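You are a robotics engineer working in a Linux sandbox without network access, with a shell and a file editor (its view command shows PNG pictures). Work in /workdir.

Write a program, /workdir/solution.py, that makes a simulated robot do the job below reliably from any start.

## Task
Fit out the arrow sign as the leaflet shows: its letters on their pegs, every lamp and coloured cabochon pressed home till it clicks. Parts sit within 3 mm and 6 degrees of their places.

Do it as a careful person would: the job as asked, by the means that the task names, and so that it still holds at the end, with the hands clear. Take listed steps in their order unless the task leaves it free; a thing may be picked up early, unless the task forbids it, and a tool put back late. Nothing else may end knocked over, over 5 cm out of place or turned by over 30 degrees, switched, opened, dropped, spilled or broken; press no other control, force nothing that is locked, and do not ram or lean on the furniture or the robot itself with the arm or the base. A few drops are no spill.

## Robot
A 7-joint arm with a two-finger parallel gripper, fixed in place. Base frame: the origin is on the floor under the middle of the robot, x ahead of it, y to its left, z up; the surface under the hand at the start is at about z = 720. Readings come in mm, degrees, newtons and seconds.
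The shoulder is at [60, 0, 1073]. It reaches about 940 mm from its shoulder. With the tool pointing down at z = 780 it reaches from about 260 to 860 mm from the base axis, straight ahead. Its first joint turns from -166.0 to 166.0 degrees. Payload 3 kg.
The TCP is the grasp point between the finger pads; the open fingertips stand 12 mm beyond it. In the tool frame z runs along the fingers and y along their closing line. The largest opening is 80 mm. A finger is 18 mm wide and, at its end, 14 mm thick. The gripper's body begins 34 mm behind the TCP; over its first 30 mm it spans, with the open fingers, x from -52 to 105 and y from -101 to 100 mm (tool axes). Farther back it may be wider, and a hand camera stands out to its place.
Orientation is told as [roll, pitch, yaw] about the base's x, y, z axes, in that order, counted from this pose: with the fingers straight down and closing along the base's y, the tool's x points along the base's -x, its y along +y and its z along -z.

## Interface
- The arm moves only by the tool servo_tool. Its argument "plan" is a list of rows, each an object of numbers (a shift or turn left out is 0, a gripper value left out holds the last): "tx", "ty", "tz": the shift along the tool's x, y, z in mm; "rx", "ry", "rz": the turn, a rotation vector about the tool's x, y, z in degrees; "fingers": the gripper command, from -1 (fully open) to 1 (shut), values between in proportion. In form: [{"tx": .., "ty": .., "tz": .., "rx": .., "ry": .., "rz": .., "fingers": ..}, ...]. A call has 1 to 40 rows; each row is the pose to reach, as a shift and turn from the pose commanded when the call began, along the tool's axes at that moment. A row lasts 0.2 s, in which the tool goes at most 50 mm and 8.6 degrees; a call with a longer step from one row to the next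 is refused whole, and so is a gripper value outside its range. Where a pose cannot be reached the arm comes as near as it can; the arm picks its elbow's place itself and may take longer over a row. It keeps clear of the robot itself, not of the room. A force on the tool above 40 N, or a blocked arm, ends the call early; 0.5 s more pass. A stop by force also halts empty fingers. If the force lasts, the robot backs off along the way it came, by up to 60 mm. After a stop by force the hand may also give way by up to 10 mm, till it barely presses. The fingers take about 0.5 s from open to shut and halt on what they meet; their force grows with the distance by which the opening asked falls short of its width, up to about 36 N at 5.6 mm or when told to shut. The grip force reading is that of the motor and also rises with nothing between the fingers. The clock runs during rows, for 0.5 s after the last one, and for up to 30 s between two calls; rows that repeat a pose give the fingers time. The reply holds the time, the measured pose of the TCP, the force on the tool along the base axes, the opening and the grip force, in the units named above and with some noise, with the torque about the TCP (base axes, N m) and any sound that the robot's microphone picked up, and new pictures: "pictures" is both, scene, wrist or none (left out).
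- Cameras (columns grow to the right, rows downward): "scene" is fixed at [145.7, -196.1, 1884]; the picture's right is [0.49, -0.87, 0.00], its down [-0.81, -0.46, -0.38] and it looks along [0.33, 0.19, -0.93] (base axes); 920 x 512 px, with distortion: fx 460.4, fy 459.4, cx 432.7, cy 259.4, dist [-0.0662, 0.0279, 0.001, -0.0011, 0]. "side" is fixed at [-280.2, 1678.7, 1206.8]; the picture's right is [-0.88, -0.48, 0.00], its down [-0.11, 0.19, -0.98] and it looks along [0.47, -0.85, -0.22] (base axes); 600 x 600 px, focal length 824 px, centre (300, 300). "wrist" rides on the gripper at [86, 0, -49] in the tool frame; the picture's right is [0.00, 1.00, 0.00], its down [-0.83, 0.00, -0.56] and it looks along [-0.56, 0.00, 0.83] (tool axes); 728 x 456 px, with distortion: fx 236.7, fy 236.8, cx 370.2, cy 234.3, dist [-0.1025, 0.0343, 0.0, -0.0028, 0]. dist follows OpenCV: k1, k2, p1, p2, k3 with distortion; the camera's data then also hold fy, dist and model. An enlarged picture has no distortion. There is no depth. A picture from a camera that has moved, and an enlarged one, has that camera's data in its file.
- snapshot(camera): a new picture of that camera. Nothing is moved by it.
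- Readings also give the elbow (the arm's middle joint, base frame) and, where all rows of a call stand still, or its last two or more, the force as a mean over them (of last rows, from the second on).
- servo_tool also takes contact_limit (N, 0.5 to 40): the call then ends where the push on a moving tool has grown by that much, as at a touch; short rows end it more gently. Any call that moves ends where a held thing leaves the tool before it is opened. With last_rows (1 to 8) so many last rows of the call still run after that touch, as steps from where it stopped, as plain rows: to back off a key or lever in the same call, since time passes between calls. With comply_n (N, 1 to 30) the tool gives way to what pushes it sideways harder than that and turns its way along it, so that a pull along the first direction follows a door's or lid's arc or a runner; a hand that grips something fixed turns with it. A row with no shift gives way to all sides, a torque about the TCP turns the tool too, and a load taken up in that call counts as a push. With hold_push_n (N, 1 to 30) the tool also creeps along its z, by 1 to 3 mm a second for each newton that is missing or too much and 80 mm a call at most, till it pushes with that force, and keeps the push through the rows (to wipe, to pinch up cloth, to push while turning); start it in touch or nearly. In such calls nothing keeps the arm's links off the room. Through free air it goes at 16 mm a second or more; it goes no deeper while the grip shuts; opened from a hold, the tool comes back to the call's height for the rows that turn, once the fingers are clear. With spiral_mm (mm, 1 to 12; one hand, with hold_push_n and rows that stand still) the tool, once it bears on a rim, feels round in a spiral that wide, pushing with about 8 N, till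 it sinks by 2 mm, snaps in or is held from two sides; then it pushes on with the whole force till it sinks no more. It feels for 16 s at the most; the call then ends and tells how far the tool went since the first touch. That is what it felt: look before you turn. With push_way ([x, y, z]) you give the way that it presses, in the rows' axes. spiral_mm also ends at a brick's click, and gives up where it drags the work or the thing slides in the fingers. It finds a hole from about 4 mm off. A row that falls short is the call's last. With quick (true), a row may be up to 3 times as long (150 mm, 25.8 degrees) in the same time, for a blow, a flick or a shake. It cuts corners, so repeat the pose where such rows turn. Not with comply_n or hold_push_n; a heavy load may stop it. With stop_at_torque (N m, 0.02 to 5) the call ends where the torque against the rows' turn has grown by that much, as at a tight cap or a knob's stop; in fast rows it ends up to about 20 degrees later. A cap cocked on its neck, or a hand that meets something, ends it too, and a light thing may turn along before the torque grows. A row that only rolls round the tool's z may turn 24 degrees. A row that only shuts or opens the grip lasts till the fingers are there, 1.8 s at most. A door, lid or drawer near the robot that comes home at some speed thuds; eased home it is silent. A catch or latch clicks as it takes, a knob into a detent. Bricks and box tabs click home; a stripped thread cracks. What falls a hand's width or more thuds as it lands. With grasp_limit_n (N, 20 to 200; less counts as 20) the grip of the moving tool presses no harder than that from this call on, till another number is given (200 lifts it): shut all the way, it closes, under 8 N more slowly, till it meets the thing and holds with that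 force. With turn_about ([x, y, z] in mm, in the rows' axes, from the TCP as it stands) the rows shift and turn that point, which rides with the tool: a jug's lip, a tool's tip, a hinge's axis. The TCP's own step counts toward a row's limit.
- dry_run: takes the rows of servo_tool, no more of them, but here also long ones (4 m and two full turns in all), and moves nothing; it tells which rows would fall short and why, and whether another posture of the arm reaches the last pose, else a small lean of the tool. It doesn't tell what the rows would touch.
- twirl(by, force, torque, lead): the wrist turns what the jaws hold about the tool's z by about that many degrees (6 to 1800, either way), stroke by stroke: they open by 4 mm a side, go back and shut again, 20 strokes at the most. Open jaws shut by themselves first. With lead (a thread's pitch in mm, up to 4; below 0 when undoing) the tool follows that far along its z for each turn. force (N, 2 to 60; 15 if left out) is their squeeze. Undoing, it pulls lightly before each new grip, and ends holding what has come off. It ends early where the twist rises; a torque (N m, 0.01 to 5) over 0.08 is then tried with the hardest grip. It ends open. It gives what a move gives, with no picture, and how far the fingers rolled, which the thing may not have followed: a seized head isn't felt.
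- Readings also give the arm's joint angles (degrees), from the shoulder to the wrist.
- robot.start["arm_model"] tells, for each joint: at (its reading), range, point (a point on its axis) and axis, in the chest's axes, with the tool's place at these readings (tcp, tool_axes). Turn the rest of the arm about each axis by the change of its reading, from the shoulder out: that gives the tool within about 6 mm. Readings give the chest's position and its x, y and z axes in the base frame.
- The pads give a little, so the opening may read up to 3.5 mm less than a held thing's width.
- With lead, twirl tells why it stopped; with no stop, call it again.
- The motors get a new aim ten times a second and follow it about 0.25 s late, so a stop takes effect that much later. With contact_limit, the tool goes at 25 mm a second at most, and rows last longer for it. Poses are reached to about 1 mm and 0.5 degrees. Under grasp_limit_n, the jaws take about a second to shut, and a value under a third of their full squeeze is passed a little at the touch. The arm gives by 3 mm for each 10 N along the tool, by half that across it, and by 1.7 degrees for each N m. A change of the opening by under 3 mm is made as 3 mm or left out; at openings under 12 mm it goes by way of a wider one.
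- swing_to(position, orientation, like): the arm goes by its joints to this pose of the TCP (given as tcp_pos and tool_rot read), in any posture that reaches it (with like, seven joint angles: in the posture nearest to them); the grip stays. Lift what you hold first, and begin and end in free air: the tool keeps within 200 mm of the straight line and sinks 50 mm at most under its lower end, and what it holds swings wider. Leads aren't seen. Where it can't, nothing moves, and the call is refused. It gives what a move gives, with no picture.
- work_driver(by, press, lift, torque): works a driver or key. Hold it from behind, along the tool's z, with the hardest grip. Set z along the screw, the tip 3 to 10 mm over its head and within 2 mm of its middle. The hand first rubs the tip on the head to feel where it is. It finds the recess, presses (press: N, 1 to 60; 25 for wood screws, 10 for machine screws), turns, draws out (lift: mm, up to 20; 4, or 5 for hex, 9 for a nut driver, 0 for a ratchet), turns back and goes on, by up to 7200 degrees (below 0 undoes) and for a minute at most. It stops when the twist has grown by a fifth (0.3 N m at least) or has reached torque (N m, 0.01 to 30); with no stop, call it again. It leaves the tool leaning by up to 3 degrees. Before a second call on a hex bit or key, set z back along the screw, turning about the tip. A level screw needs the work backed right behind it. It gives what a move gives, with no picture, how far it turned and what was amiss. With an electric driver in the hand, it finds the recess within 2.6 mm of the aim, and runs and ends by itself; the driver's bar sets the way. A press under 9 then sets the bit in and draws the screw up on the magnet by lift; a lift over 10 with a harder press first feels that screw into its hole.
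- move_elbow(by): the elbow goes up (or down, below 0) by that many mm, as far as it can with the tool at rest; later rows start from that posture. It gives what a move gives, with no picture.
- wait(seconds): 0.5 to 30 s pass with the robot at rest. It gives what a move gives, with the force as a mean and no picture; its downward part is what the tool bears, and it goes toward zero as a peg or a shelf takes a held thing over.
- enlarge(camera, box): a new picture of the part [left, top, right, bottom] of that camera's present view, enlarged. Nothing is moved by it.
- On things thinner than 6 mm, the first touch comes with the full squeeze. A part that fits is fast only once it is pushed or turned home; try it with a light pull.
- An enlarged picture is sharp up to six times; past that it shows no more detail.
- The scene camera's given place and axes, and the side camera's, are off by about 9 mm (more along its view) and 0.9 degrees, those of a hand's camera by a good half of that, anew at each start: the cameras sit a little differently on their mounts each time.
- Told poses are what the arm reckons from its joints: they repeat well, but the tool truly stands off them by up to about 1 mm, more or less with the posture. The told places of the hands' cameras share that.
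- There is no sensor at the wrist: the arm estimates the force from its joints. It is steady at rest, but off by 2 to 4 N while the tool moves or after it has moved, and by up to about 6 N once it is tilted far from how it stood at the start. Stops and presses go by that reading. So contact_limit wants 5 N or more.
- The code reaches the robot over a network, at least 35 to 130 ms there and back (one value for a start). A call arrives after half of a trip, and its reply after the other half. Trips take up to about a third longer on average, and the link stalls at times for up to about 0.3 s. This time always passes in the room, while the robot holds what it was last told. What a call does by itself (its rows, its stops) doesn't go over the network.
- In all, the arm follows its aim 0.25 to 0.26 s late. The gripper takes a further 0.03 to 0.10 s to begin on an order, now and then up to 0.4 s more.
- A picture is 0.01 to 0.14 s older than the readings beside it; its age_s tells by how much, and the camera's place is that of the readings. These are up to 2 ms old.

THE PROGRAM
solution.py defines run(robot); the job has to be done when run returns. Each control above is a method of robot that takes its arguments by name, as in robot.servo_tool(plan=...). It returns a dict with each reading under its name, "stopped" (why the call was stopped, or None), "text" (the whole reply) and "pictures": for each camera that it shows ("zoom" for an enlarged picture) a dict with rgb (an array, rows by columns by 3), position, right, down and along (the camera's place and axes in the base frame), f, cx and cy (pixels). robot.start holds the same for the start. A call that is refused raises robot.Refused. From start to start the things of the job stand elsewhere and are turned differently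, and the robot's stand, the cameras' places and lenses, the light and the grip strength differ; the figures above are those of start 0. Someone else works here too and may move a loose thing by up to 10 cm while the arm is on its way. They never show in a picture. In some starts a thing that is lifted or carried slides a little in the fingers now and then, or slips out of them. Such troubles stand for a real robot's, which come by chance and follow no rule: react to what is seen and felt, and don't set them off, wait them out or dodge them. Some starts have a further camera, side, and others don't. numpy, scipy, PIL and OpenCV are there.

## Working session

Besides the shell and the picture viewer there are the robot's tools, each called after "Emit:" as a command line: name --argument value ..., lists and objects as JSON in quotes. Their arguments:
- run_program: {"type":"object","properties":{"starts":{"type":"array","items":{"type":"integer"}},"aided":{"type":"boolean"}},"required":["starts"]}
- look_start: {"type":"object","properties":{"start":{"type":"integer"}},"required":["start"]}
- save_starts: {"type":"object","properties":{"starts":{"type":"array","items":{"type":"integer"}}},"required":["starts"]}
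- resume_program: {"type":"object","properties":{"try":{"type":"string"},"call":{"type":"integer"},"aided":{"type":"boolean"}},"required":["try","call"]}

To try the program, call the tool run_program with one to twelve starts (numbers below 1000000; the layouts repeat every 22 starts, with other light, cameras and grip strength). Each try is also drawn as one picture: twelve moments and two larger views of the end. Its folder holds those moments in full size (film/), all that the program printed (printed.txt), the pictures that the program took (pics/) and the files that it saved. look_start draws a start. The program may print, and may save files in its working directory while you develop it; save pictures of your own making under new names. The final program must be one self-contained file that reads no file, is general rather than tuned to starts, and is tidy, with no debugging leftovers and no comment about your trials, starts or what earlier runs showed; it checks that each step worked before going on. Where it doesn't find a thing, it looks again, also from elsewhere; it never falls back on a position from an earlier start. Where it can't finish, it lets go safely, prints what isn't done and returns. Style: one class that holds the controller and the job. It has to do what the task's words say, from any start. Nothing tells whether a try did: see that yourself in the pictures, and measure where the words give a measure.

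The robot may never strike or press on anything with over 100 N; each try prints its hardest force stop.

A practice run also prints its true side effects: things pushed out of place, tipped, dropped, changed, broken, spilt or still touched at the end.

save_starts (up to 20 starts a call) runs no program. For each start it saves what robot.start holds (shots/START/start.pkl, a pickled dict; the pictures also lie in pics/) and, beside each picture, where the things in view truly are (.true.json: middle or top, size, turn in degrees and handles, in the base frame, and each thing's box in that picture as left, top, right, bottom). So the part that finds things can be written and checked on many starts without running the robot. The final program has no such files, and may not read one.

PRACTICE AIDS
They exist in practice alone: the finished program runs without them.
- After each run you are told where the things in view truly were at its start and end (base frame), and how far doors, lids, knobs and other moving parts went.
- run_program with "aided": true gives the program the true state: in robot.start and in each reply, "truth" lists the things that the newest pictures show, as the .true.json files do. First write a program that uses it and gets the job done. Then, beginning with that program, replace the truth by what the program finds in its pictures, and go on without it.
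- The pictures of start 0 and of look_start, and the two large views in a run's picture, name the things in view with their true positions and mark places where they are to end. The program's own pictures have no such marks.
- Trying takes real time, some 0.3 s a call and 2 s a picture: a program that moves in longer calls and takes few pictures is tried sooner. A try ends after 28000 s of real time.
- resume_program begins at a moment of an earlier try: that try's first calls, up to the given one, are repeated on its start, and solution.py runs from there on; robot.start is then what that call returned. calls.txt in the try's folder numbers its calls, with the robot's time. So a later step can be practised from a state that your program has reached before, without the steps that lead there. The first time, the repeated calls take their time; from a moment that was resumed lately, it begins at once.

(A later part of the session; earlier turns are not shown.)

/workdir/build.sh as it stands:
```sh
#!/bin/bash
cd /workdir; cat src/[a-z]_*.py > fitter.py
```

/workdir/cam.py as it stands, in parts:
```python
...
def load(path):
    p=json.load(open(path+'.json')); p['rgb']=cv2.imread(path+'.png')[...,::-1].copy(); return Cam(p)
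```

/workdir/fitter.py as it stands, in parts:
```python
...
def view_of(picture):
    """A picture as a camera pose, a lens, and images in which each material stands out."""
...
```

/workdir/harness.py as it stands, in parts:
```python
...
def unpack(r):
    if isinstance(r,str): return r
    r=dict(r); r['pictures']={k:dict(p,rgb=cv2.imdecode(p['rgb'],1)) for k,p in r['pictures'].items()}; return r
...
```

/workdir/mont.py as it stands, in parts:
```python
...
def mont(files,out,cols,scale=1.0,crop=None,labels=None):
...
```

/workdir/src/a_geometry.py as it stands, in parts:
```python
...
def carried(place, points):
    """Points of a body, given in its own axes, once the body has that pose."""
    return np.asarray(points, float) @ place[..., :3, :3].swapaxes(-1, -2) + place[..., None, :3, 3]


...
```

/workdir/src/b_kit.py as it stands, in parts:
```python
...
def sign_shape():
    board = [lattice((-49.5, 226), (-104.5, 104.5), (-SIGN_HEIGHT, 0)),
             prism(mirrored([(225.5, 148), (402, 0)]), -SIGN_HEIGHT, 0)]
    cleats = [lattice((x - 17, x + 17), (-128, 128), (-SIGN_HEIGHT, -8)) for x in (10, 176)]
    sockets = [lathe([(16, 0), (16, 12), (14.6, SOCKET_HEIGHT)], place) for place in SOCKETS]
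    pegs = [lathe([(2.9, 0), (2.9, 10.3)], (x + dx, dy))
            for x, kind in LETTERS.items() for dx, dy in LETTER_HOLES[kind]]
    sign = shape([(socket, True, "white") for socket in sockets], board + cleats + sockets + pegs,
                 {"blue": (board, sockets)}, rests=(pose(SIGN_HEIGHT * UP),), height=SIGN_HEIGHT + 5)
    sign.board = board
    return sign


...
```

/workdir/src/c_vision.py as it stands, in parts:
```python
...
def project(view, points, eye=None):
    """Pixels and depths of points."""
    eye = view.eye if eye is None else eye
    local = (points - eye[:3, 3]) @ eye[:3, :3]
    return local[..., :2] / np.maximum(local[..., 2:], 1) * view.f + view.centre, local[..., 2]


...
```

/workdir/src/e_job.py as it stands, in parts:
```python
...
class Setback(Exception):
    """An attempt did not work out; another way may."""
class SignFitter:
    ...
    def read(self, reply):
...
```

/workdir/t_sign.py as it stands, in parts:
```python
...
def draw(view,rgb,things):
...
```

```bash
cd /workdir && cat src/e_job.py; cat solution.py; cat harness.py; cat mont.py; cat t_sign.py
```

```text
# ---------------------------------------------------------------- controller and job

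# How far a fit may move a thing: along x, y, z, and about x, y, z.
RESTING = (4, 4, 0.05, 0.05, 0.05, 12)
ANYHOW = (15, 15, 15, 2, 2, 4)
LINE_OF_SIGHT = np.array([-np.sin(np.radians(20)), 0, np.cos(np.radians(20))])


class Setback(Exception):
    """An attempt did not work out; another way may."""


class SignFitter:
    def __init__(self, robot):
        self.robot = robot
        self.held = None
        self.heard = []
        self.read(robot.start)
        model = robot.start["arm_model"]
        low, high = np.array(model["range"], float).T
        self.arm = Record(shoulder=np.add(robot.start["chest position"], model["point"][0]), low=low, high=high)
        self.lens = robot.start["pictures"]["wrist"]
        self.told_mount = inverse(self.tool) @ view_of(self.lens).eye
        self.mount_error = np.eye(4)
        self.table = TABLE_GUESS
        self.sign = self.rack = self.leaflet = None
        self.parts, self.seats, self.shunned = [], [], []

    # ------------------------------------------------------------ moving

    def call(self, control, **arguments):
        try:
            return self.read(getattr(self.robot, control)(**arguments))
        except self.robot.Refused as refusal:
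            raise Setback(f"{control} was refused: {refusal}") from refusal

    def read(self, reply):
        self.tool = pose(reply["tcp_pos"])
        self.tool[:3, :3] = Rotation.from_euler("xyz", reply["tool_rot"], degrees=True).as_matrix()
        self.tool = self.tool @ POINTING_DOWN
        self.joints, self.width, self.force = np.array(reply["joint angles"]), reply["width"], np.array(reply["force"])
        self.heard.append(str(reply.get("heard", "")))
        if self.held and self.width < self.held.least_width:
            kind, self.held = self.held.kind, None
            raise Setback(f"the {kind} left the fingers")
        return reply

    def shift(self, shift, turn=(0, 0, 0), pace=40, opening=None, **options):
        """One straight move in tool axes, `pace` mm a row. True if nothing stopped it."""
        rows = int(np.clip(np.ceil(max(np.linalg.norm(shift) / pace, np.linalg.norm(turn) / 8)), 1, 40))
        fingers = {} if opening is None else {"fingers": float(1 - 2 * min(opening, FULLY_OPEN) / FULLY_OPEN)}
        plan = [dict(zip(("tx", "ty", "tz", "rx", "ry", "rz"), (np.r_[shift, turn] * (row + 1) / rows).tolist()), **fingers)
                for row in range(rows)]
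        return not self.call("servo_tool", plan=plan, **options)["stopped"]

    def move(self, target, **options):
        return self.shift(*step_between(self.tool, target), **options)

    def slide(self, offset, **options):
        """A move along the base's axes that keeps the tool's orientation."""
        return self.shift(offset @ self.tool[:3, :3], **options)

    def grip(self, opening):
        self.shift((0, 0, 0), opening=opening)

    def settle(self, point, goal, tolerance):
        """Small corrections till a point that rides with the tool is at the goal."""
        for _ in range(3):
            error = goal - carried(self.tool, [point])[0]
            if np.linalg.norm(error) < tolerance:
                return
            self.slide(error, pace=10)

    def field(self, without=None):
        """The clearance map of all that is known; till the leaflet is found, all at its height is shunned."""
        x, y, z = self.arm.shoulder
        solids = [lathe([(92, self.table), (92, z + 60)], (x, y)),
                  lattice((x - 260, x + 92), (y - 145, y + 145), (self.table, self.table + 22))]
        for thing in [self.sign, self.rack, self.leaflet] + self.parts:
            if thing and thing is not without:
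                solids += solids_of(thing)
        if not self.leaflet:
            solids.append(lattice((-2000, 2000), (-2000, 2000), (self.table, self.table + 280)))
        return clearance_map(solids, raised(self.sign.pose, -SIGN_HEIGHT) if self.sign else pose((200, 0, self.table)))

    def room(self, field, joints):
        """The least clearance of the forearm, the hand and what it holds, for each posture."""
        forearms, tools = forward(self.arm, joints)
        riders = [HAND_SPHERES, np.insert(finger_points(self.width)[::2], 3, 0, axis=1)]
        if self.held:
            load = carried(self.held.pose, np.vstack(SHAPES[self.held.kind].solids))
            riders.append(np.insert(load[::len(load) // 16], 3, 3, axis=1))
        return np.minimum(sphere_room(field, tools, np.vstack(riders)), sphere_room(field, forearms, FOREARM_SPHERES))

    def route(self, goal):
        """Postures to swing through, the last one being the goal."""
        field, shares = self.field(), np.linspace(0, 1, 25)[:, None]
        needed = min(30, 0.8 * self.room(field, np.array([self.joints, goal])).min())
        lifts = [np.array([0, -back, 0, fold, 0, 0, 0], float) for back in (0, 8, 16, 28, 42) for fold in (0, -12, 15, -28, 35)]
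        for lift in sorted(lifts, key=np.linalg.norm):
            for vias in ([(self.joints + goal) / 2 + lift], [self.joints + lift, goal + lift]):
                stops = [self.joints, *np.clip(vias, self.arm.low + 5, self.arm.high - 5), goal]
                paths = np.array([start + shares * (end - start) for start, end in zip(stops, stops[1:])])
                if self.room(field, paths).min() > needed:
                    return stops[1:] if lift.any() else [goal]
        raise Setback("there is no free way there")

    def swing(self, goal):
        """Swings by the joints, in pieces short enough for the tool to keep near a straight line."""
        shares = np.linspace(0, 1, 9)[:, None]
        tools = forward(self.arm, self.joints + shares * (goal - self.joints))[1]
        path = tools[:, :3, 3]
        bulge = np.linalg.norm(path - path[0] - shares * (path[-1] - path[0]), axis=1).max()
        if bulge > 150 or path[:, 2].min() < path[[0, -1], 2].min() - 35:
            self.swing((self.joints + goal) / 2)
            return self.swing(goal)
        angles = Rotation.from_matrix((tools[-1] @ POINTING_DOWN)[:3, :3]).as_euler("xyz", degrees=True)
        self.call("swing_to", position=path[-1].tolist(), orientation=angles.tolist(), like=goal.tolist())
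        if apart(self.tool, tools[-1]) > 10:
            raise Setback("the swing fell short")

    def travel(self, goal):
        if np.abs(goal - self.joints).max() > 1:
            for stop in self.route(goal):
                self.swing(stop)

    # ------------------------------------------------------------ looking

    def look(self, centre=None, radius=0.0):
        """A wrist picture: all of it, or enlarged about a place."""
        rows, columns = self.lens["rgb"].shape[:2]
        box = np.array([0, 0, columns, rows])
        if centre is not None:
            local = carried(inverse(self.tool @ self.told_mount @ self.mount_error), [centre])
            camera = np.array([[self.lens["f"], 0, self.lens["cx"]], [0, self.lens["fy"], self.lens["cy"]], [0, 0, 1]])
            middle = cv2.projectPoints(local, np.zeros(3), np.zeros(3), camera, np.array(self.lens["dist"]))[0].ravel()
            half = box[2:] * np.clip(radius * self.lens["f"] / max(local[0, 2], 1) / rows, 1 / 12, 1 / 2)
            middle = np.clip(middle, half, box[2:] - half)
            box = np.r_[middle - half, middle + half].round().astype(int)
        view = view_of(self.call("enlarge", camera="wrist", box=box.tolist())["pictures"]["zoom"])
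        view.eye = view.told_eye @ self.mount_error
        fingers = np.split(carried(self.tool, finger_points(self.width)), 2)
        tips = [finger[finger_points(0)[:len(finger), 2] > -5] for finger in fingers]
        roots = [finger[finger_points(0)[:len(finger), 2] < 0] for finger in fingers]
        return behind(view, tips + roots + [carried(self.tool, lattice((-20, 20), (-102, 102), (-34, -40)))], margin=3)

    def go_and_see(self, point, distance, leans=(20, 5, 35, -10, 50), yaw=None):
        """Brings the wrist camera to where it has that point in the free part of its picture."""
        grid = lattice(range(0, 360, 15), leans, (0,))
        spot = self.told_mount[:3, 3] + distance * LINE_OF_SIGHT
        tools = pose(point) @ yawed(grid[:, 0]) @ POINTING_DOWN @ pitched(grid[:, 1]) @ pose(-spot)
        costs, joints = rate(self.arm, self.field(), tools, FULLY_OPEN, 0)
        costs += self.shunning(tools) + np.abs(grid[:, 1] - leans[0]) / 8
        if yaw is None:
            costs += np.abs(np.nan_to_num(joints) - self.joints).max(1) / 100
        else:
            costs += np.abs((grid[:, 0] - yaw + 180) % 360 - 180) / 20
        for choice in np.argsort(costs)[:min(3, np.isfinite(costs).sum())]:
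            try:
                self.travel(joints[choice])
                return True
            except Setback as setback:
                print(f"Another viewpoint is needed: {setback}.")
                self.shunned.append(tools[choice])
        return False

    def shunning(self, tools):
        """An extra cost for tool poses like those that went wrong before."""
        return sum(4.0 * ((apart(tools, bad) < 15) & (twist(tools, bad) < 12)) for bad in self.shunned)

    def sign_in(self, view, centre, half):
        """The fit of the sign in a picture, if it shows there."""
        ground = ground_grid((*centre[:2], self.table), half, 5)
        fits = [fit(view, "sign", place @ SHAPES["sign"].rests[0], ANYHOW, (12, 8, 4, 2))
                for _, place in matches(view, "sign", ground, 5, turn_step=4, margin=25, most=3)]
        best = max(fits, key=lambda result: result.agrees * result.visible, default=None)
        return best if best and best.agrees > 0.6 and best.visible > 0.55 else None

    def find_sign(self):
        """Finds the sign with the wrist camera, trying first where the scene camera shows something like it."""
        rows, columns = self.robot.start["pictures"]["scene"]["rgb"].shape[:2]
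        scene = view_of(self.call("enlarge", camera="scene", box=[0, 0, columns, rows])["pictures"]["zoom"])
        likely = matches(scene, "sign", ground_grid((300, 0, self.table), 900, 5), 5, turn_step=5, margin=25, most=1)
        places = [carried(place, [(176, 0, 0)])[0] for _, place in likely]
        places += [carried(yawed(angle), [(520, 0, self.table)])[0] for angle in (0, 45, -45, 90, -90)]
        for place in places:
            if self.go_and_see(place, 450):
                view = self.look()
                found = self.sign_in(view, place, 500)
                if found:
                    self.sign = Record(kind="sign", pose=found.pose)
                    return view, found.marks
        raise Setback("the sign was not found")

    def on_table(self, x, y):
        """A place on the table, given along the sign's axes."""
        return carried(self.sign.pose, [(x, y, -SIGN_HEIGHT)])[0]

    def calibrate(self, first_sight):
        """Measures the sign from several sides, and with it how the wrist camera really sits on its mount."""
        sights = [first_sight]
        facing = np.degrees(np.arctan2(*(self.on_table(176, 0) - self.arm.shoulder)[1::-1]))
        for distance, lean, yaw in [(340, 45, 80), (330, -10, 0), (300, 30, -90), (260, 0, 60), (380, 20, -40)]:
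            if len(sights) < 5 and self.go_and_see(self.on_table(168, 0), distance, (lean, lean + 12, lean - 12), facing + yaw):
                view = self.look(self.on_table(168, 0), 200)
                found = self.sign_in(view, self.on_table(176, 0), 300)
                sights += [(view, found.marks)] if found else []
        if len(sights) < 4:
            raise Setback("the sign was not seen from enough sides")

        def unknowns(x):
            return pose(x[:3], x[3:6]), self.sign.pose @ pose(x[6:9], x[9:])

        def residuals(x):
            mount_error, sign = unknowns(x)
            return np.concatenate([misfit(view, marks, sign, view.told_eye @ mount_error) for view, marks in sights])

        self.sign.pose = pose(self.sign.pose[:3, 3]) @ yawed(heading(self.sign.pose))
        x = np.zeros(12)
        for _ in range(4):
            x = solve(residuals, np.array([10, 10, 10, 1, 1, 1, 30, 30, 30, 0.01, 0.01, 2]), x)
        self.mount_error, self.sign.pose = unknowns(x)
        self.table = self.sign.pose[2, 3] - SIGN_HEIGHT
        log("calibrated", x.round(2), np.median(np.abs(residuals(x))).round(2), self.sign.pose[:3, 3].round(1), heading(self.sign.pose), len(sights))

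    def note_leaflet(self, view):
        places = around(raised(self.sign.pose, -SIGN_HEIGHT), range(-200, 560, 12), range(150, 480, 10), range(-30, 31, 5))
        place = match_leaflet(view, places)[1]
        score, place = match_leaflet(view, around(place, range(-15, 16, 3), range(-15, 16, 3), range(-6, 7)))
        log("leaflet", score, (inverse(self.sign.pose) @ place)[:3, 3].round())
        if score > 0.8:
            self.leaflet = Record(kind="leaflet", pose=place)
        return score > 0.8

    def find_leaflet(self):
        for x, y in [(176, 200), (176, 100), (0, 200), (350, 200)]:
            if self.go_and_see(self.on_table(x, y), 480) and self.note_leaflet(self.look()):
                return
        raise Setback("the leaflet was not found")

    def note_rack(self, view, centre):
        for _, place in matches(view, "rack", ground_grid(centre, 400, 4), 4, turn_step=5, margin=15, least=0.7, most=2):
            found = fit(view, "rack", place @ SHAPES["rack"].rests[0], RESTING, (8, 4, 2))
            if found.agrees > 0.6 and found.visible > 0.7:
                log("rack", found.agrees, (inverse(self.sign.pose) @ found.pose)[:3, 3].round(1))
                self.rack = Record(kind="rack", pose=found.pose)
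                return

    def scan(self, view, centre, half):
        """Notes the loose parts that a picture shows about a place, and gives them."""
        view = behind(view, solids_of(self.leaflet))
        ground = ground_grid(centre, half, 2)
        supports = [carried(self.sign.pose, solid) for solid in SHAPES["sign"].board] + (solids_of(self.rack) if self.rack else [])
        ground[..., 2] = relief(supports, ground[0, 0, :2], 2, ground.shape[1::-1], self.table)
        taken = [middle_of(part) for part in self.parts if part.seat] + list(carried(self.sign.pose, level(list(SOCKETS), 7)))
        sightings = []
        for kind in GRASPS:
            for score, place in matches(view, kind, ground, 2):
                if np.linalg.norm((place[:3, 3] - self.arm.shoulder)[:2]) < 950:
                    found = fit(view, kind, place @ SHAPES[kind].rests[0], RESTING, (4, 2.5, 1.5))
                    if found.agrees > 0.55 and found.visible > 0.6:
                        sightings.append(Record(kind=kind, pose=found.pose, seat=None, score=score * found.agrees,
                                                blur=apart(view.eye, found.pose) / view.f))
        seen = []
        for sighting in sorted(sightings, key=lambda part: -part.score - 0.3 * (part.kind != "lamp")):
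            if np.linalg.norm((taken - middle_of(sighting))[:, :2], axis=1).min() < 20:
                continue
            taken.append(middle_of(sighting))
            known = next((part for part in self.parts if not part.seat
                          and np.linalg.norm((middle_of(part) - middle_of(sighting))[:2]) < 18), None)
            if known is None:
                self.parts.append(sighting)
            elif sighting.blur < 0.8 or sighting.score / sighting.blur > known.score / known.blur:
                vars(known).update(vars(sighting))
            seen.append(known or sighting)
        return seen

    def loose(self, kind):
        return [part for part in self.parts if part.kind == kind and not part.seat]

    def look_over(self, place, distance):
        """Looks down on a place and notes what lies about it."""
        if self.go_and_see(place, distance):
            view = self.look()
            if not self.rack:
                self.note_rack(view, place)
            self.scan(view, place, 0.9 * distance)

    def survey(self):
        for x, y in [(-270, -70), (-270, 240), (130, 170), (530, 240), (530, -70), (130, -110)]:
            self.look_over(self.on_table(x, y), 380)

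    def prepare(self):
        self.slide(max(0, self.table + 340 - self.tool[2, 3]) * UP, opening=FULLY_OPEN)
        view, marks = self.find_sign()
        if not self.note_leaflet(view):
            self.find_leaflet()
        self.calibrate((view, marks))
        view.eye = view.told_eye @ self.mount_error
        if not self.note_leaflet(view):
            self.find_leaflet()
        self.note_rack(view, self.on_table(0, 0))
        self.survey()


def log(*words):
    print(*words)


def run(robot):
    SignFitter(robot).prepare()
import sys,time,traceback
sys.path.insert(0,'/workdir')
from harness import Rec
import fitter, numpy as np
def run(robot):
    r=Rec(robot); t=time.time(); c=time.process_time(); j=fitter.SignFitter(r)
    try: j.prepare()
    except Exception: print(traceback.format_exc())
    finally: r.save(state=dict(sign=j.sign,rack=j.rack,leaflet=j.leaflet,parts=j.parts,mount=j.mount_error))
    print({k:len(j.loose(k)) for k in fitter.GRASPS},'real %.0f cpu %.0f'%(time.time()-t,time.process_time()-c),len(r.log))
import pickle,time,traceback,sys,cv2,numpy as np
class Rec:
    """records all replies for offline replay"""
    def __init__(s,robot): s._r=robot; s.start=robot.start; s.Refused=robot.Refused; s.log=[]
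    def __getattr__(s,k):
        def f(**kw):
            try: r=getattr(s._r,k)(**kw)
            except s.Refused as e: s.log.append((k,kw,'REFUSED '+str(e))); raise
            s.log.append((k,kw,r)); return r
        return f
    def save(s,**extra):
        def pack(r):
            if isinstance(r,str): return r
            r=dict(r); r['pictures']={k:dict(p,rgb=cv2.imencode('.png',p['rgb'])[1]) for k,p in (r.get('pictures') or {}).items()}; return r
        pickle.dump(dict(start=pack(s.start),log=[(k,kw,pack(r)) for k,kw,r in s.log],**extra),open('rec.pkl','wb'))
def unpack(r):
    if isinstance(r,str): return r
    r=dict(r); r['pictures']={k:dict(p,rgb=cv2.imdecode(p['rgb'],1)) for k,p in r['pictures'].items()}; return r
class End(BaseException): pass
class Replay:
    class Refused(Exception): pass
    def __init__(s,run):
        s.d=pickle.load(open(run+'/rec.pkl','rb')); s.start=unpack(s.d['start']); s.i=0
    def __getattr__(s,k):
        def f(**kw):
            if s.i>=len(s.d['log']): raise End('end')
            k2,kw2,r=s.d['log'][s.i]
            if k2!=k: raise End(f'diverged at {s.i}: {k} vs {k2}')
            s.i+=1
            if isinstance(r,str): raise s.Refused(r)
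            return unpack(r)
        return f
import sys,cv2,numpy as np
def mont(files,out,cols,scale=1.0,crop=None,labels=None):
    ims=[]
    for i,f in enumerate(files):
        im=cv2.imread(f) if isinstance(f,str) else f
        if crop: im=im[crop[1]:crop[3],crop[0]:crop[2]]
        im=cv2.resize(im,None,fx=scale,fy=scale,interpolation=cv2.INTER_CUBIC if scale>1 else cv2.INTER_AREA)
        if labels: cv2.putText(im,str(labels[i]),(4,18),0,0.6,(0,255,255),2)
        ims.append(im)
    h=max(i.shape[0] for i in ims); w=max(i.shape[1] for i in ims)
    rows=(len(ims)+cols-1)//cols
    M=np.zeros((rows*h,cols*w,3),np.uint8)
    for k,im in enumerate(ims):
        M[(k//cols)*h:(k//cols)*h+im.shape[0],(k%cols)*w:(k%cols)*w+im.shape[1]]=im
    cv2.imwrite(out,M)
from fitter import *
import json,pickle,time
from mont import mont
def undist(p):
    K=np.array([[p['f'],0,p['cx']],[0,p['fy'],p['cy']],[0,0,1.]]); K2=K.copy(); K2[1,1]=K[0,0]
    q=dict(p); q['rgb']=cv2.undistort(p['rgb'],K,np.array(p['dist']),None,K2); return q
def draw(view,rgb,things):
    im=rgb[...,::-1].copy()
    for kind,T in things:
        for pts,h,s in SHAPES[kind].edges:
            uv,z=project(view,carried(T,pts))
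            if z.min()<5: continue
            if h: uv=cv2.convexHull(uv.astype(np.float32))[:,0]
            cv2.polylines(im,[np.round(np.clip(uv,-9999,9999)*16).astype(np.int32)],True,(0,0,255) if s!='red' else (255,255,0),1,cv2.LINE_AA,4)
    return im
if __name__=='__main__':
  out={}; ims=[]
  for i in range(40):
    s=pickle.load(open(f'shots/{i}/start.pkl','rb')); p=undist(s['pictures']['scene']); v=view_of(p)
    T=json.load(open(f'shots/{i}/pics/000_scene.true.json'))['things']
    t0=time.time()
    g=ground_grid((300,0,720),900,5)
    m=matches(v,'sign',g,5,turn_step=5,margin=25,least=0.3,most=3); t1=time.time()-t0
    # true camera by PnP
    P=s['pictures']['scene']; K=np.array([[P['f'],0,P['cx']],[0,P['fy'],P['cy']],[0,0,1.]])
    TB=[t for t in T if 'box' in t and min(t['box'])>1 and t['box'][3]<510]; obj=np.array([t['centre'] for t in TB]); uv=np.array([[(t['box'][0]+t['box'][2])/2,(t['box'][1]+t['box'][3])/2] for t in TB])
    W=inverse(v.eye); ok,r,t=cv2.solvePnP(obj,uv,K,np.array(P['dist']),cv2.Rodrigues(W[:3,:3])[0],W[:3,3:].copy(),True)
    v.eye=inverse(pose(t[:,0],np.degrees(r[:,0])))
    m2=matches(v,'sign',g,5,turn_step=5,margin=25,least=0.3,most=3)
    f=fit(v,'sign',m2[0][1]@SHAPES['sign'].rests[0],[20,20,.1,.01,.01,5],[10,6,3,2])
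    S=f.pose; c=carried(S,[(100,100,-30)])[0]
    g=ground_grid(c,500,4)
    mr=matches(v,'rack',g,4,turn_step=5,margin=15,least=0.3,most=3)
    ml=matches(v,'leaflet',g,4,turn_step=3,margin=24,least=0.3,most=8)
    def rel(T): 
        a,b=step_between(S,T); return np.r_[a[:2],b[2]].round(1)
    fr=fit(v,'rack',mr[0][1]@SHAPES['rack'].rests[0],[20,20,.1,.01,.01,5],[6,3,2]) if mr else None
    fl=sorted([(fit(v,'leaflet',T_,[20,20,.1,.01,.01,5],[20,10,5,3]),sc) for sc,T_ in ml],key=lambda a:-a[0].agrees*a[0].visible)
    print(i,[round(float(a[0]),2) for a in m],'%.1fs'%t1,S[:2,3].round(),np.round(step_between(np.eye(4),S)[1][2],1),round(f.agrees,2),'| rack',[round(float(a[0]),2) for a in mr[:2]],rel(fr.pose) if fr else None,round(fr.agrees,2) if fr else 0,'| leaf',[(round(float(sc),2),round(a.agrees,2),rel(a.pose)) for a,sc in fl[:1]])
    out[i]=dict(S=S,eye=v.eye,T=T,q=f.agrees,leaf=fl[0][0].pose if fl else None)
    ims.append(draw(v,p['rgb'],[('sign',S)]+([('rack',fr.pose)] if fr else [])+[('leaflet',a.pose) for a,_ in fl[:1]]))
  pickle.dump(out,open('signs.pkl','wb')); mont(ims[:12],'v/a.png',3,0.7,labels=list(range(12)))
```

```bash
cd /workdir && ls runs; python3 - <<'E'
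import pickle
d=pickle.load(open('runs/010_start0/rec.pkl','rb')) 
for k,kw,r in d['log']:
    print(k,str(kw)[:200], {a:(b if a!='pictures' else list(b)) for a,b in r.items()} if not isinstance(r,str) else r)
E
```

```text
003_start3
004_start0
005_start0
006_start0
007_start0
008_start0
009_start0
010_start0
010_start21
servo_tool {'plan': [{'tx': -4.825108388640569e-15, 'ty': 0.0, 'tz': -39.39999999999998, 'rx': 0.0, 'ry': 0.0, 'rz': 0.0, 'fingers': -1.0}, {'tx': -9.650216777281138e-15, 'ty': 0.0, 'tz': -78.79999999999995, 'rx {'stopped': None, 'text': "time: 1.0\ntcp_pos: [336.6, 413.7, 1059.5]\ntool_rot: [0.0, -0.1, 0.0]\nforce: [-2.1, 0.5, -1.3]\nft_torque: [-0.09, -0.3, 0.04]\nwidth: 80.0\ngripper_force: 0.1\njoint angles: [53.5, -7.8, 2.7, 129.4, 0.4, 58.4, 55.9]\nelbow: [79.9, 32.9, 1397.0]\njoints allow a turn about the tool's z of: [60.0, -260.0]\nchest position: [0.0, 0.2, 1073.0]\nchest axes: [[1.0, 0.0, -0.0001], [0.0, 1.0, -0.0001], [0.0001, 0.0001, 1.0]]", 'time': 1.0, 'tcp_pos': [336.6, 413.7, 1059.5], 'tool_rot': [0.0, -0.1, 0.0], 'force': [-2.1, 0.5, -1.3], 'ft_torque': [-0.09, -0.3, 0.04], 'width': 80.0, 'gripper_force': 0.1, 'joint angles': [53.5, -7.8, 2.7, 129.4, 0.4, 58.4, 55.9], 'elbow': [79.9, 32.9, 1397.0], "joints allow a turn about the tool's z of": [60.0, -260.0], 'chest position': [0.0, 0.2, 1073.0], 'chest axes': [[1.0, 0.0, -0.0001], [0.0, 1.0, -0.0001], [0.0001, 0.0001, 1.0]], 'pictures': []}
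enlarge {'camera': 'scene', 'box': [0, 0, 920, 512]} {'stopped': None, 'text': '0.96 times; it has an f, cx and cy of its own', '0.96 times; it has an f, cx and cy of its own': '', 'pictures': ['zoom']}
```

View /workdir/start0/pics/000_scene.png

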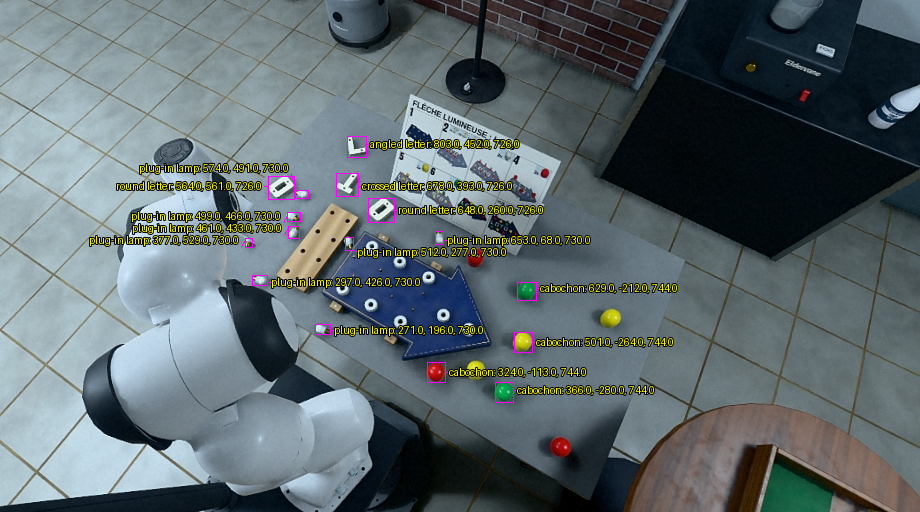

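```bash
cd /workdir && python3 - <<'E'
import re
s=open('src/e_job.py').read()
s=s.replace('''            return self.read(getattr(self.robot, control)(**arguments))
        except self.robot.Refused as refusal:
            raise Setback(f"{control} was refused: {refusal}") from refusal
''','''            reply = getattr(self.robot, control)(**arguments)
        except self.robot.Refused as refusal:
            raise Setback(f"{control} was refused: {refusal}") from refusal
        if "tcp_pos" in reply:
            self.read(reply)
        return reply
''')
s=s.replace('''            raise Setback(f"the {kind} left the fingers")
        return reply
''','''            raise Setback(f"the {kind} left the fingers")
''')
open('src/e_job.py','w').write(s)
E
./build.sh; grep -n heard runs/00*/printed.txt | head -5
```

```text
runs/009_start0/printed.txt:10:t 53.2 err [-1.6 -0.3  0.5] [-0.1  0.2  0. ] F [-5.8, -0.5, 21.2] w 0.0 27.7 q [ 10  23  12 134 -12  23 -58] None ['heard: snap']
runs/009_start0/printed.txt:25:t 83.2 err [ 0.1  0.5 10.4] [-0.   0.   0.1] F [-2.9, -0.2, -0.4] w 0.0 25.4 q [ 20  21   4 135  -3  24  26] stopped in row 5: the force on the tool changed by as much as was asked; the commanded pose now lies on the row's line, as far along as the tool got ['heard: snap', "stopped in row 5: the force on the tool changed by as much as was asked; the commanded pose now lies on the row's line, as far along as the tool got"]
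```

Emit:
run_program --starts '[0,21]'

```text
start 0: the program ran to its end; ended at 40 s after 24 calls; force stops 0; side effects: none; picture: runs/011_start0/film.png
truly, at the start (base frame, mm): angled letter middle [803.0, 452.0, 726.0], turned -48.0 degrees; round letter middle [564.0, 561.0, 726.0], turned 72.0 degrees; crossed letter middle [678.0, 393.0, 726.0], turned 91.0 degrees; round letter middle [648.0, 260.0, 726.0], turned 74.0 degrees; plug-in lamp middle [297.0, 426.0, 730.0], turned 177.0 degrees; plug-in lamp middle [574.0, 491.0, 730.0], turned 179.0 degrees; plug-in lamp middle [512.0, 277.0, 730.0], turned 159.0 degrees; plug-in lamp middle [499.0, 466.0, 730.0], turned -169.0 degrees; plug-in lamp middle [461.0, 433.0, 730.0], turned 82.0 degrees; plug-in lamp middle [653.0, 68.0, 730.0], turned 115.0 degrees; plug-in lamp middle [271.0, 196.0, 730.0], turned -155.0 degrees; plug-in lamp middle [377.0, 529.0, 730.0], turned 129.0 degrees; cabochon middle [324.0, -113.0, 744.0], turned -157.0 degrees; cabochon middle [501.0, -264.0, 744.0], turned 160.0 degrees; cabochon middle [629.0, -212.0, 744.0], turned 76.0 degrees; cabochon middle [366.0, -280.0, 744.0], turned -107.0 degrees
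truly, at the end (base frame, mm): angled letter middle [803.0, 452.0, 726.0], turned -48.0 degrees; round letter middle [564.0, 561.0, 726.0], turned 72.0 degrees; crossed letter middle [678.0, 393.0, 726.0], turned 91.0 degrees; round letter middle [648.0, 260.0, 726.0], turned 74.0 degrees; plug-in lamp middle [297.0, 426.0, 730.0], turned 177.0 degrees; plug-in lamp middle [574.0, 491.0, 730.0], turned 179.0 degrees; plug-in lamp middle [512.0, 277.0, 730.0], turned 159.0 degrees; plug-in lamp middle [499.0, 466.0, 730.0], turned -169.0 degrees; plug-in lamp middle [461.0, 433.0, 730.0], turned 82.0 degrees; plug-in lamp middle [653.0, 68.0, 730.0], turned 115.0 degrees; plug-in lamp middle [271.0, 196.0, 730.0], turned -155.0 degrees; plug-in lamp middle [377.0, 529.0, 730.0], turned 129.0 degrees; cabochon middle [324.0, -113.0, 744.0], turned -157.0 degrees; cabochon middle [501.0, -264.0, 744.0], turned 160.0 degrees; cabochon middle [629.0, -212.0, 744.0], turned 76.0 degrees; cabochon middle [366.0, -280.0, 744.0], turned -107.0 degrees
leaflet 0.8057486886213341 [141. 256. -30.]
calibrated [  3.23   3.61  15.48  -0.38   0.02   0.13  -3.58  10.   -13.25   0.
  -0.    -0.08] 6.47 [456.2 205.5 751.1] -90.00235901119447 5
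leaflet 0.8043607353577226 [141. 255. -30.]
rack 1.0 [-138.8    5.2  -12. ]
{'L': 1, 'O': 2, 'T': 1, 'lamp': 7, 'red': 3, 'yellow': 3, 'green': 2} real 56 cpu 15 24

start 21: the program ran to its end; ended at 48 s after 30 calls; force stops 0; side effects: none; picture: runs/011_start21/film.png
truly, at the start (base frame, mm): angled letter middle [495.0, 336.0, 726.0], turned -89.0 degrees; round letter middle [254.0, 385.0, 726.0], turned 89.0 degrees; crossed letter middle [622.0, 392.0, 726.0], turned 172.0 degrees; round letter middle [396.0, 401.0, 726.0], turned -152.0 degrees; plug-in lamp middle [336.0, 297.0, 730.0], turned 143.0 degrees; plug-in lamp middle [220.0, 60.0, 730.0], turned 149.0 degrees; plug-in lamp middle [522.0, -2.0, 730.0], turned 161.0 degrees; plug-in lamp middle [459.0, 130.0, 730.0], turned -45.0 degrees; plug-in lamp middle [715.0, 147.0, 730.0], turned 56.0 degrees; plug-in lamp middle [268.0, -141.0, 730.0], turned 157.0 degrees; plug-in lamp middle [590.0, 0.0, 730.0], turned 67.0 degrees; plug-in lamp middle [587.0, -89.0, 730.0], turned -167.0 degrees; cabochon middle [461.0, -625.0, 744.0], turned -129.0 degrees; cabochon middle [597.0, -329.0, 744.0], turned -131.0 degrees; cabochon middle [250.0, -342.0, 744.0], turned -47.0 degrees; cabochon middle [512.0, -376.0, 744.0], turned -56.0 degrees
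truly, at the end (base frame, mm): angled letter middle [495.0, 336.0, 726.0], turned -89.0 degrees; round letter middle [254.0, 385.0, 726.0], turned 89.0 degrees; crossed letter middle [622.0, 392.0, 726.0], turned 172.0 degrees; round letter middle [396.0, 401.0, 726.0], turned -152.0 degrees; plug-in lamp middle [336.0, 297.0, 730.0], turned 143.0 degrees; plug-in lamp middle [220.0, 60.0, 730.0], turned 149.0 degrees; plug-in lamp middle [522.0, -2.0, 730.0], turned 161.0 degrees; plug-in lamp middle [459.0, 130.0, 730.0], turned -45.0 degrees; plug-in lamp middle [715.0, 147.0, 730.0], turned 56.0 degrees; plug-in lamp middle [268.0, -141.0, 730.0], turned 157.0 degrees; plug-in lamp middle [590.0, 0.0, 730.0], turned 67.0 degrees; plug-in lamp middle [587.0, -89.0, 730.0], turned -167.0 degrees; cabochon middle [461.0, -625.0, 744.0], turned -129.0 degrees; cabochon middle [597.0, -329.0, 744.0], turned -131.0 degrees; cabochon middle [250.0, -342.0, 744.0], turned -47.0 degrees; cabochon middle [512.0, -376.0, 744.0], turned -56.0 degrees
leaflet 0.7092780888878701 [187. 273. -30.]
leaflet 0.9657558723520977 [175. 277. -30.]
calibrated [  7.93   0.47 -12.74   0.02   0.09  -0.22  -7.89  -3.43  12.34  -0.
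  -0.     0.2 ] 6.2 [405.7  55.4 750.6] -90.01569729469243 5
leaflet 0.7095858398778804 [184. 273. -30.]
leaflet 0.9612588777325537 [181. 273. -30.]
rack 1.0 [-139.6    5.   -12. ]
{'L': 1, 'O': 2, 'T': 1, 'lamp': 7, 'red': 3, 'yellow': 3, 'green': 2} real 70 cpu 19 30
```

```bash
cd /workdir && cat > t_view.py <<'E'
import sys,pickle
from fitter import *
from harness import unpack
from t_sign import draw
from mont import mont
def zooms(run):
    d=pickle.load(open(run+'/rec.pkl','rb')); out=[]
    for i,(k,kw,r) in enumerate(d['log']):
        if k=='enlarge' and not isinstance(r,str) and kw['camera']=='wrist':
            p=unpack(r)['pictures']['zoom']; v=view_of(p); v.eye=v.told_eye@d['state']['mount']; out.append((i,v,p['rgb']))
    return d,out
if __name__=='__main__':
    d,Z=zooms(sys.argv[1]); st=d['state']
    things=[(t.kind,t.pose) for t in [st['sign'],st['rack']]+st['parts'] if t]
    a,b=int(sys.argv[2]),int(sys.argv[3])
    print(len(Z),[z[0] for z in Z],Z[0][2].shape,Z[0][1].f)
    mont([draw(v,rgb,things) for i,v,rgb in Z[a:b]],'v/a.png',2,float(sys.argv[4]) if len(sys.argv)>4 else 1.0,labels=[z[0] for z in Z[a:b]])
E
python3 t_view.py runs/011_start0 5 11 0.9
```

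```text
11 [3, 5, 7, 9, 11, 13, 15, 17, 19, 21, 23] (453, 728, 3) 218.9
```

View /workdir/v/a.png

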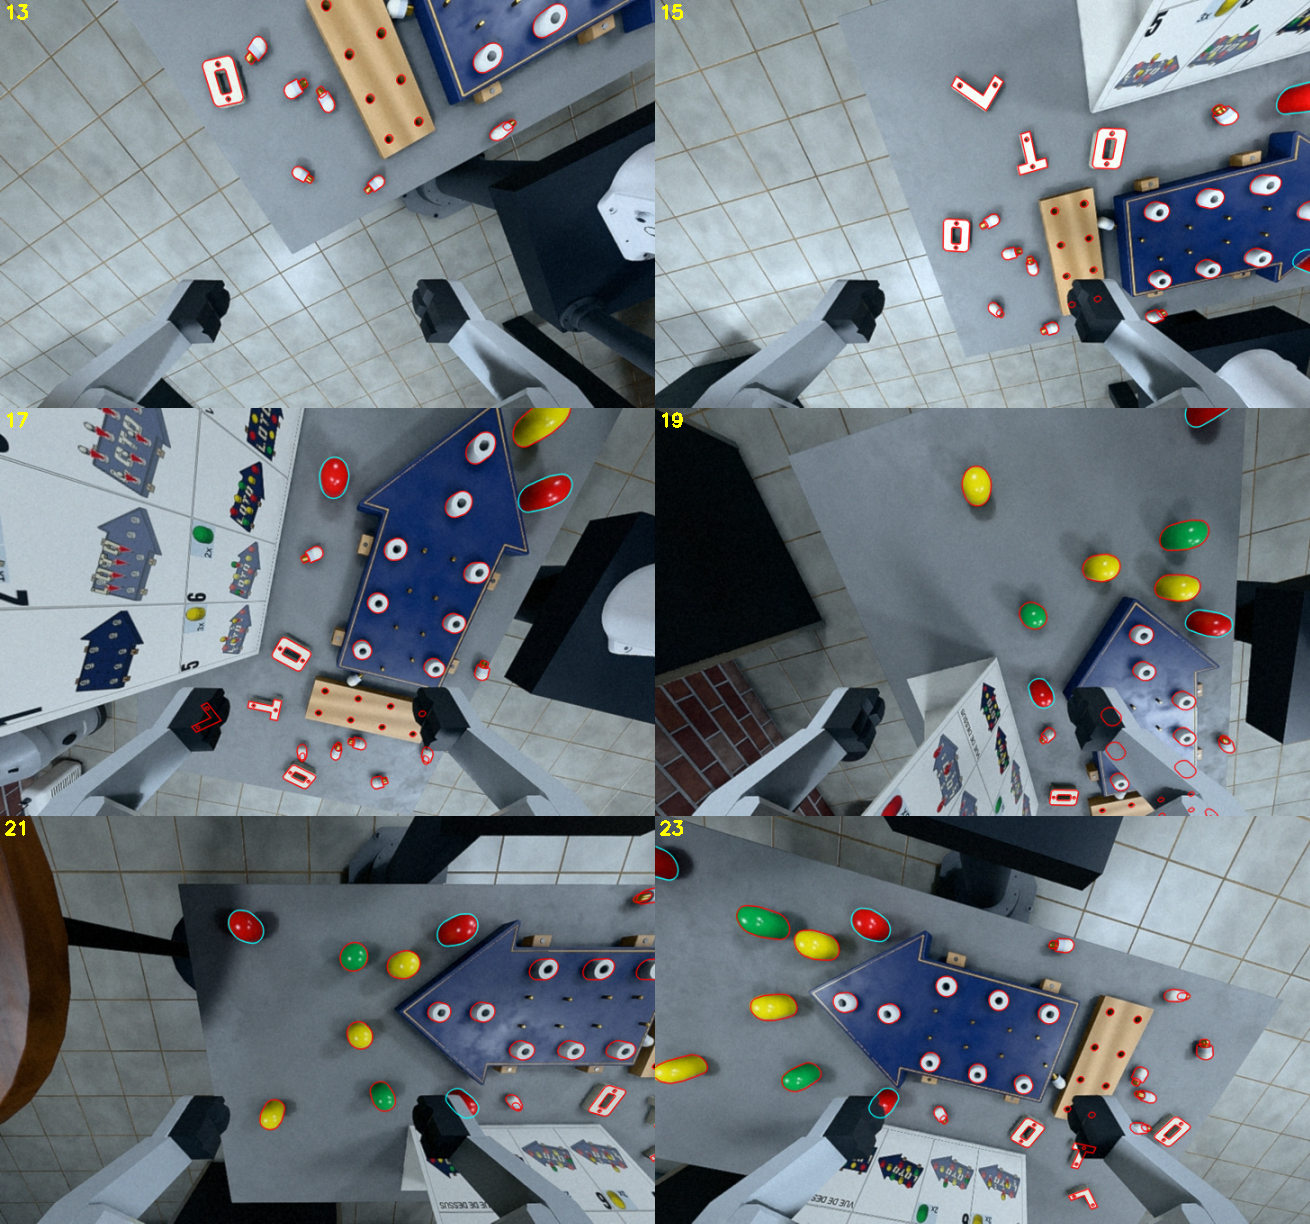

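```bash
cd /workdir && cat > t_cleat.py <<'E'
from t_view import *
d,Z=zooms(sys.argv[1]); st=d['state']; S=st['sign'].pose
ims=[]
def rect(v,rgb,z,u0,u1,v0,v1,res=0.5):
    us,vs=np.meshgrid(np.arange(u0,u1,res),np.arange(v1,v0,-res))
    P=carried(S,np.dstack([us,vs,np.full(us.shape,z)]).reshape(-1,3)).reshape(*us.shape,3)
    im=cv2.remap(rgb[...,::-1].copy(),project(v,P)[0].astype(np.float32),None,cv2.INTER_CUBIC)
    for so in SHAPES['sign'].solids[:4]:
        if abs(so[:,2].max()-z)<0.1:
            h=cv2.convexHull(np.round(np.c_[(so[:,0]-u0)/res,(v1-so[:,1])/res]).astype(np.int32)); cv2.polylines(im,[h],True,(0,0,255),1)
    return im
for i,v,rgb in Z[1:5]:
    ims.append(rect(v,rgb,float(sys.argv[2]),-110,410,-160,160,0.7))
mont(ims,'v/a.png',2)
E
python3 t_cleat.py runs/011_start21 -8; cp v/a.png v/b.png; python3 - <<'E'
from mont import mont
mont([f'shots/{i}/pics/000_scene.png' for i in range(22,40)],'v/a.png',6,0.27)
E
```

```text
(no output)
```

View /workdir/v/b.png

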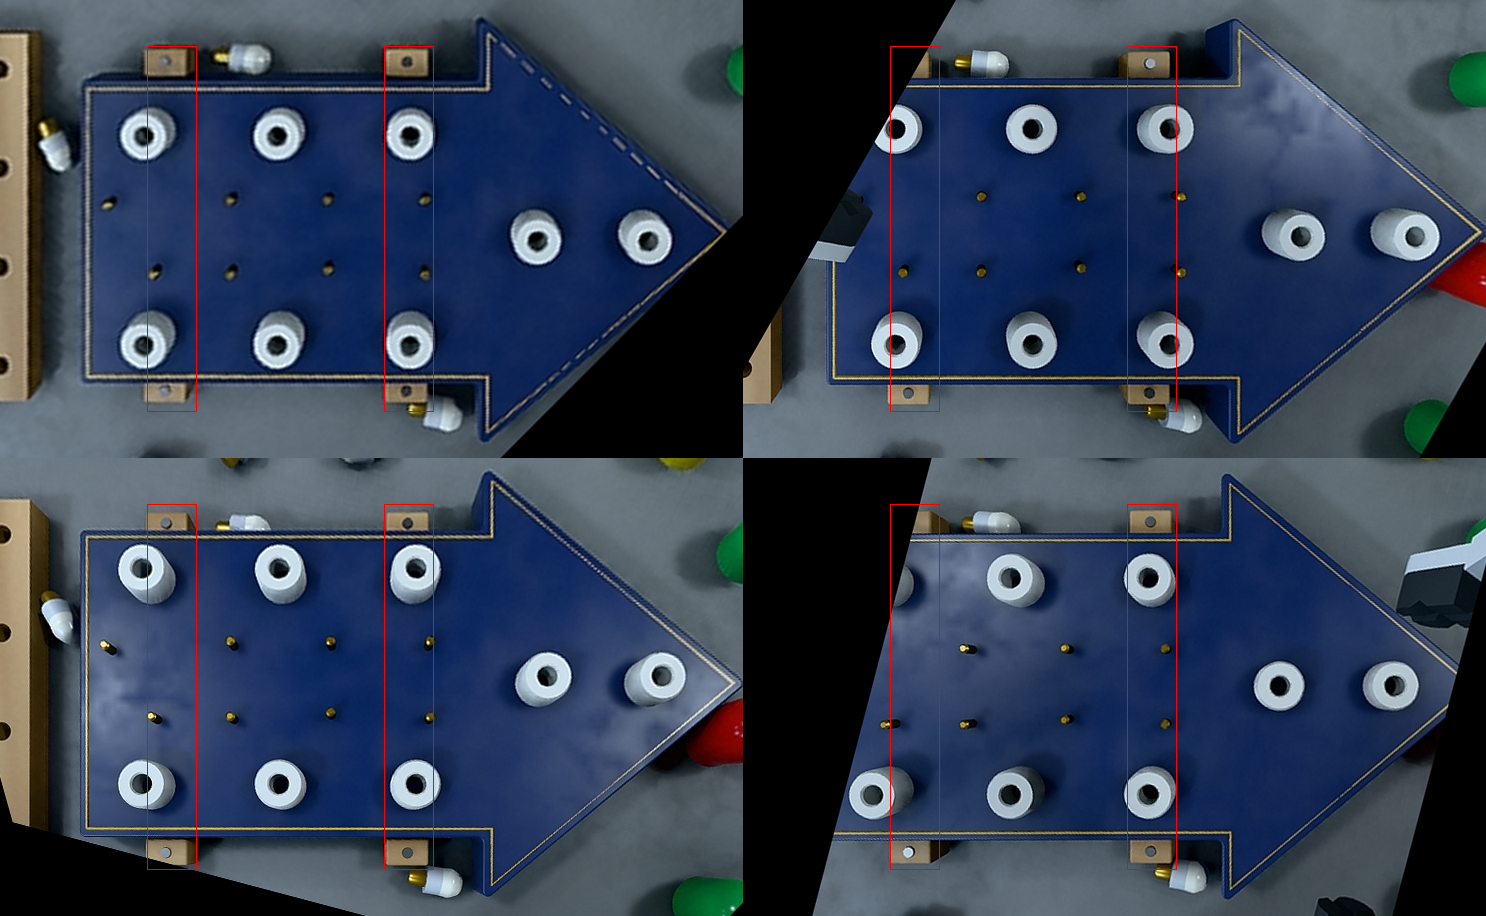

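View /workdir/v/a.png

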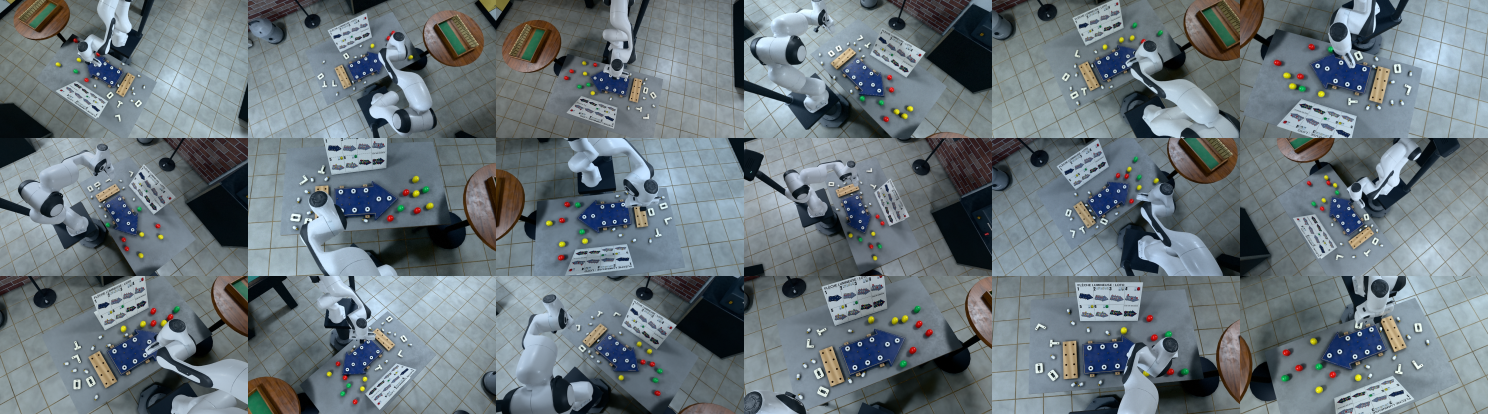

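```bash
cd /workdir && sed -i 's/cleats = \[lattice((x - 17, x + 17), (-128, 128), (-SIGN_HEIGHT, -8)) for x in (10, 176)\]/cleats = [lattice((x - 15, x + 15), (-124.5, 124.5), (-SIGN_HEIGHT, -8)) for x in (6, 175)]/' src/b_kit.py && ./build.sh && python3 - <<'E'
import sys; sys.argv=['','runs/011_start21','0']
exec(open('t_cleat.py').read().split('for i,v,rgb in')[0])
for i,v,rgb in [Z[1],Z[3]]:
    ims.append(rect(v,rgb,0,-110,410,-160,160,0.4))
mont(ims,'v/a.png',1)
E
```

```text
(no output)
```

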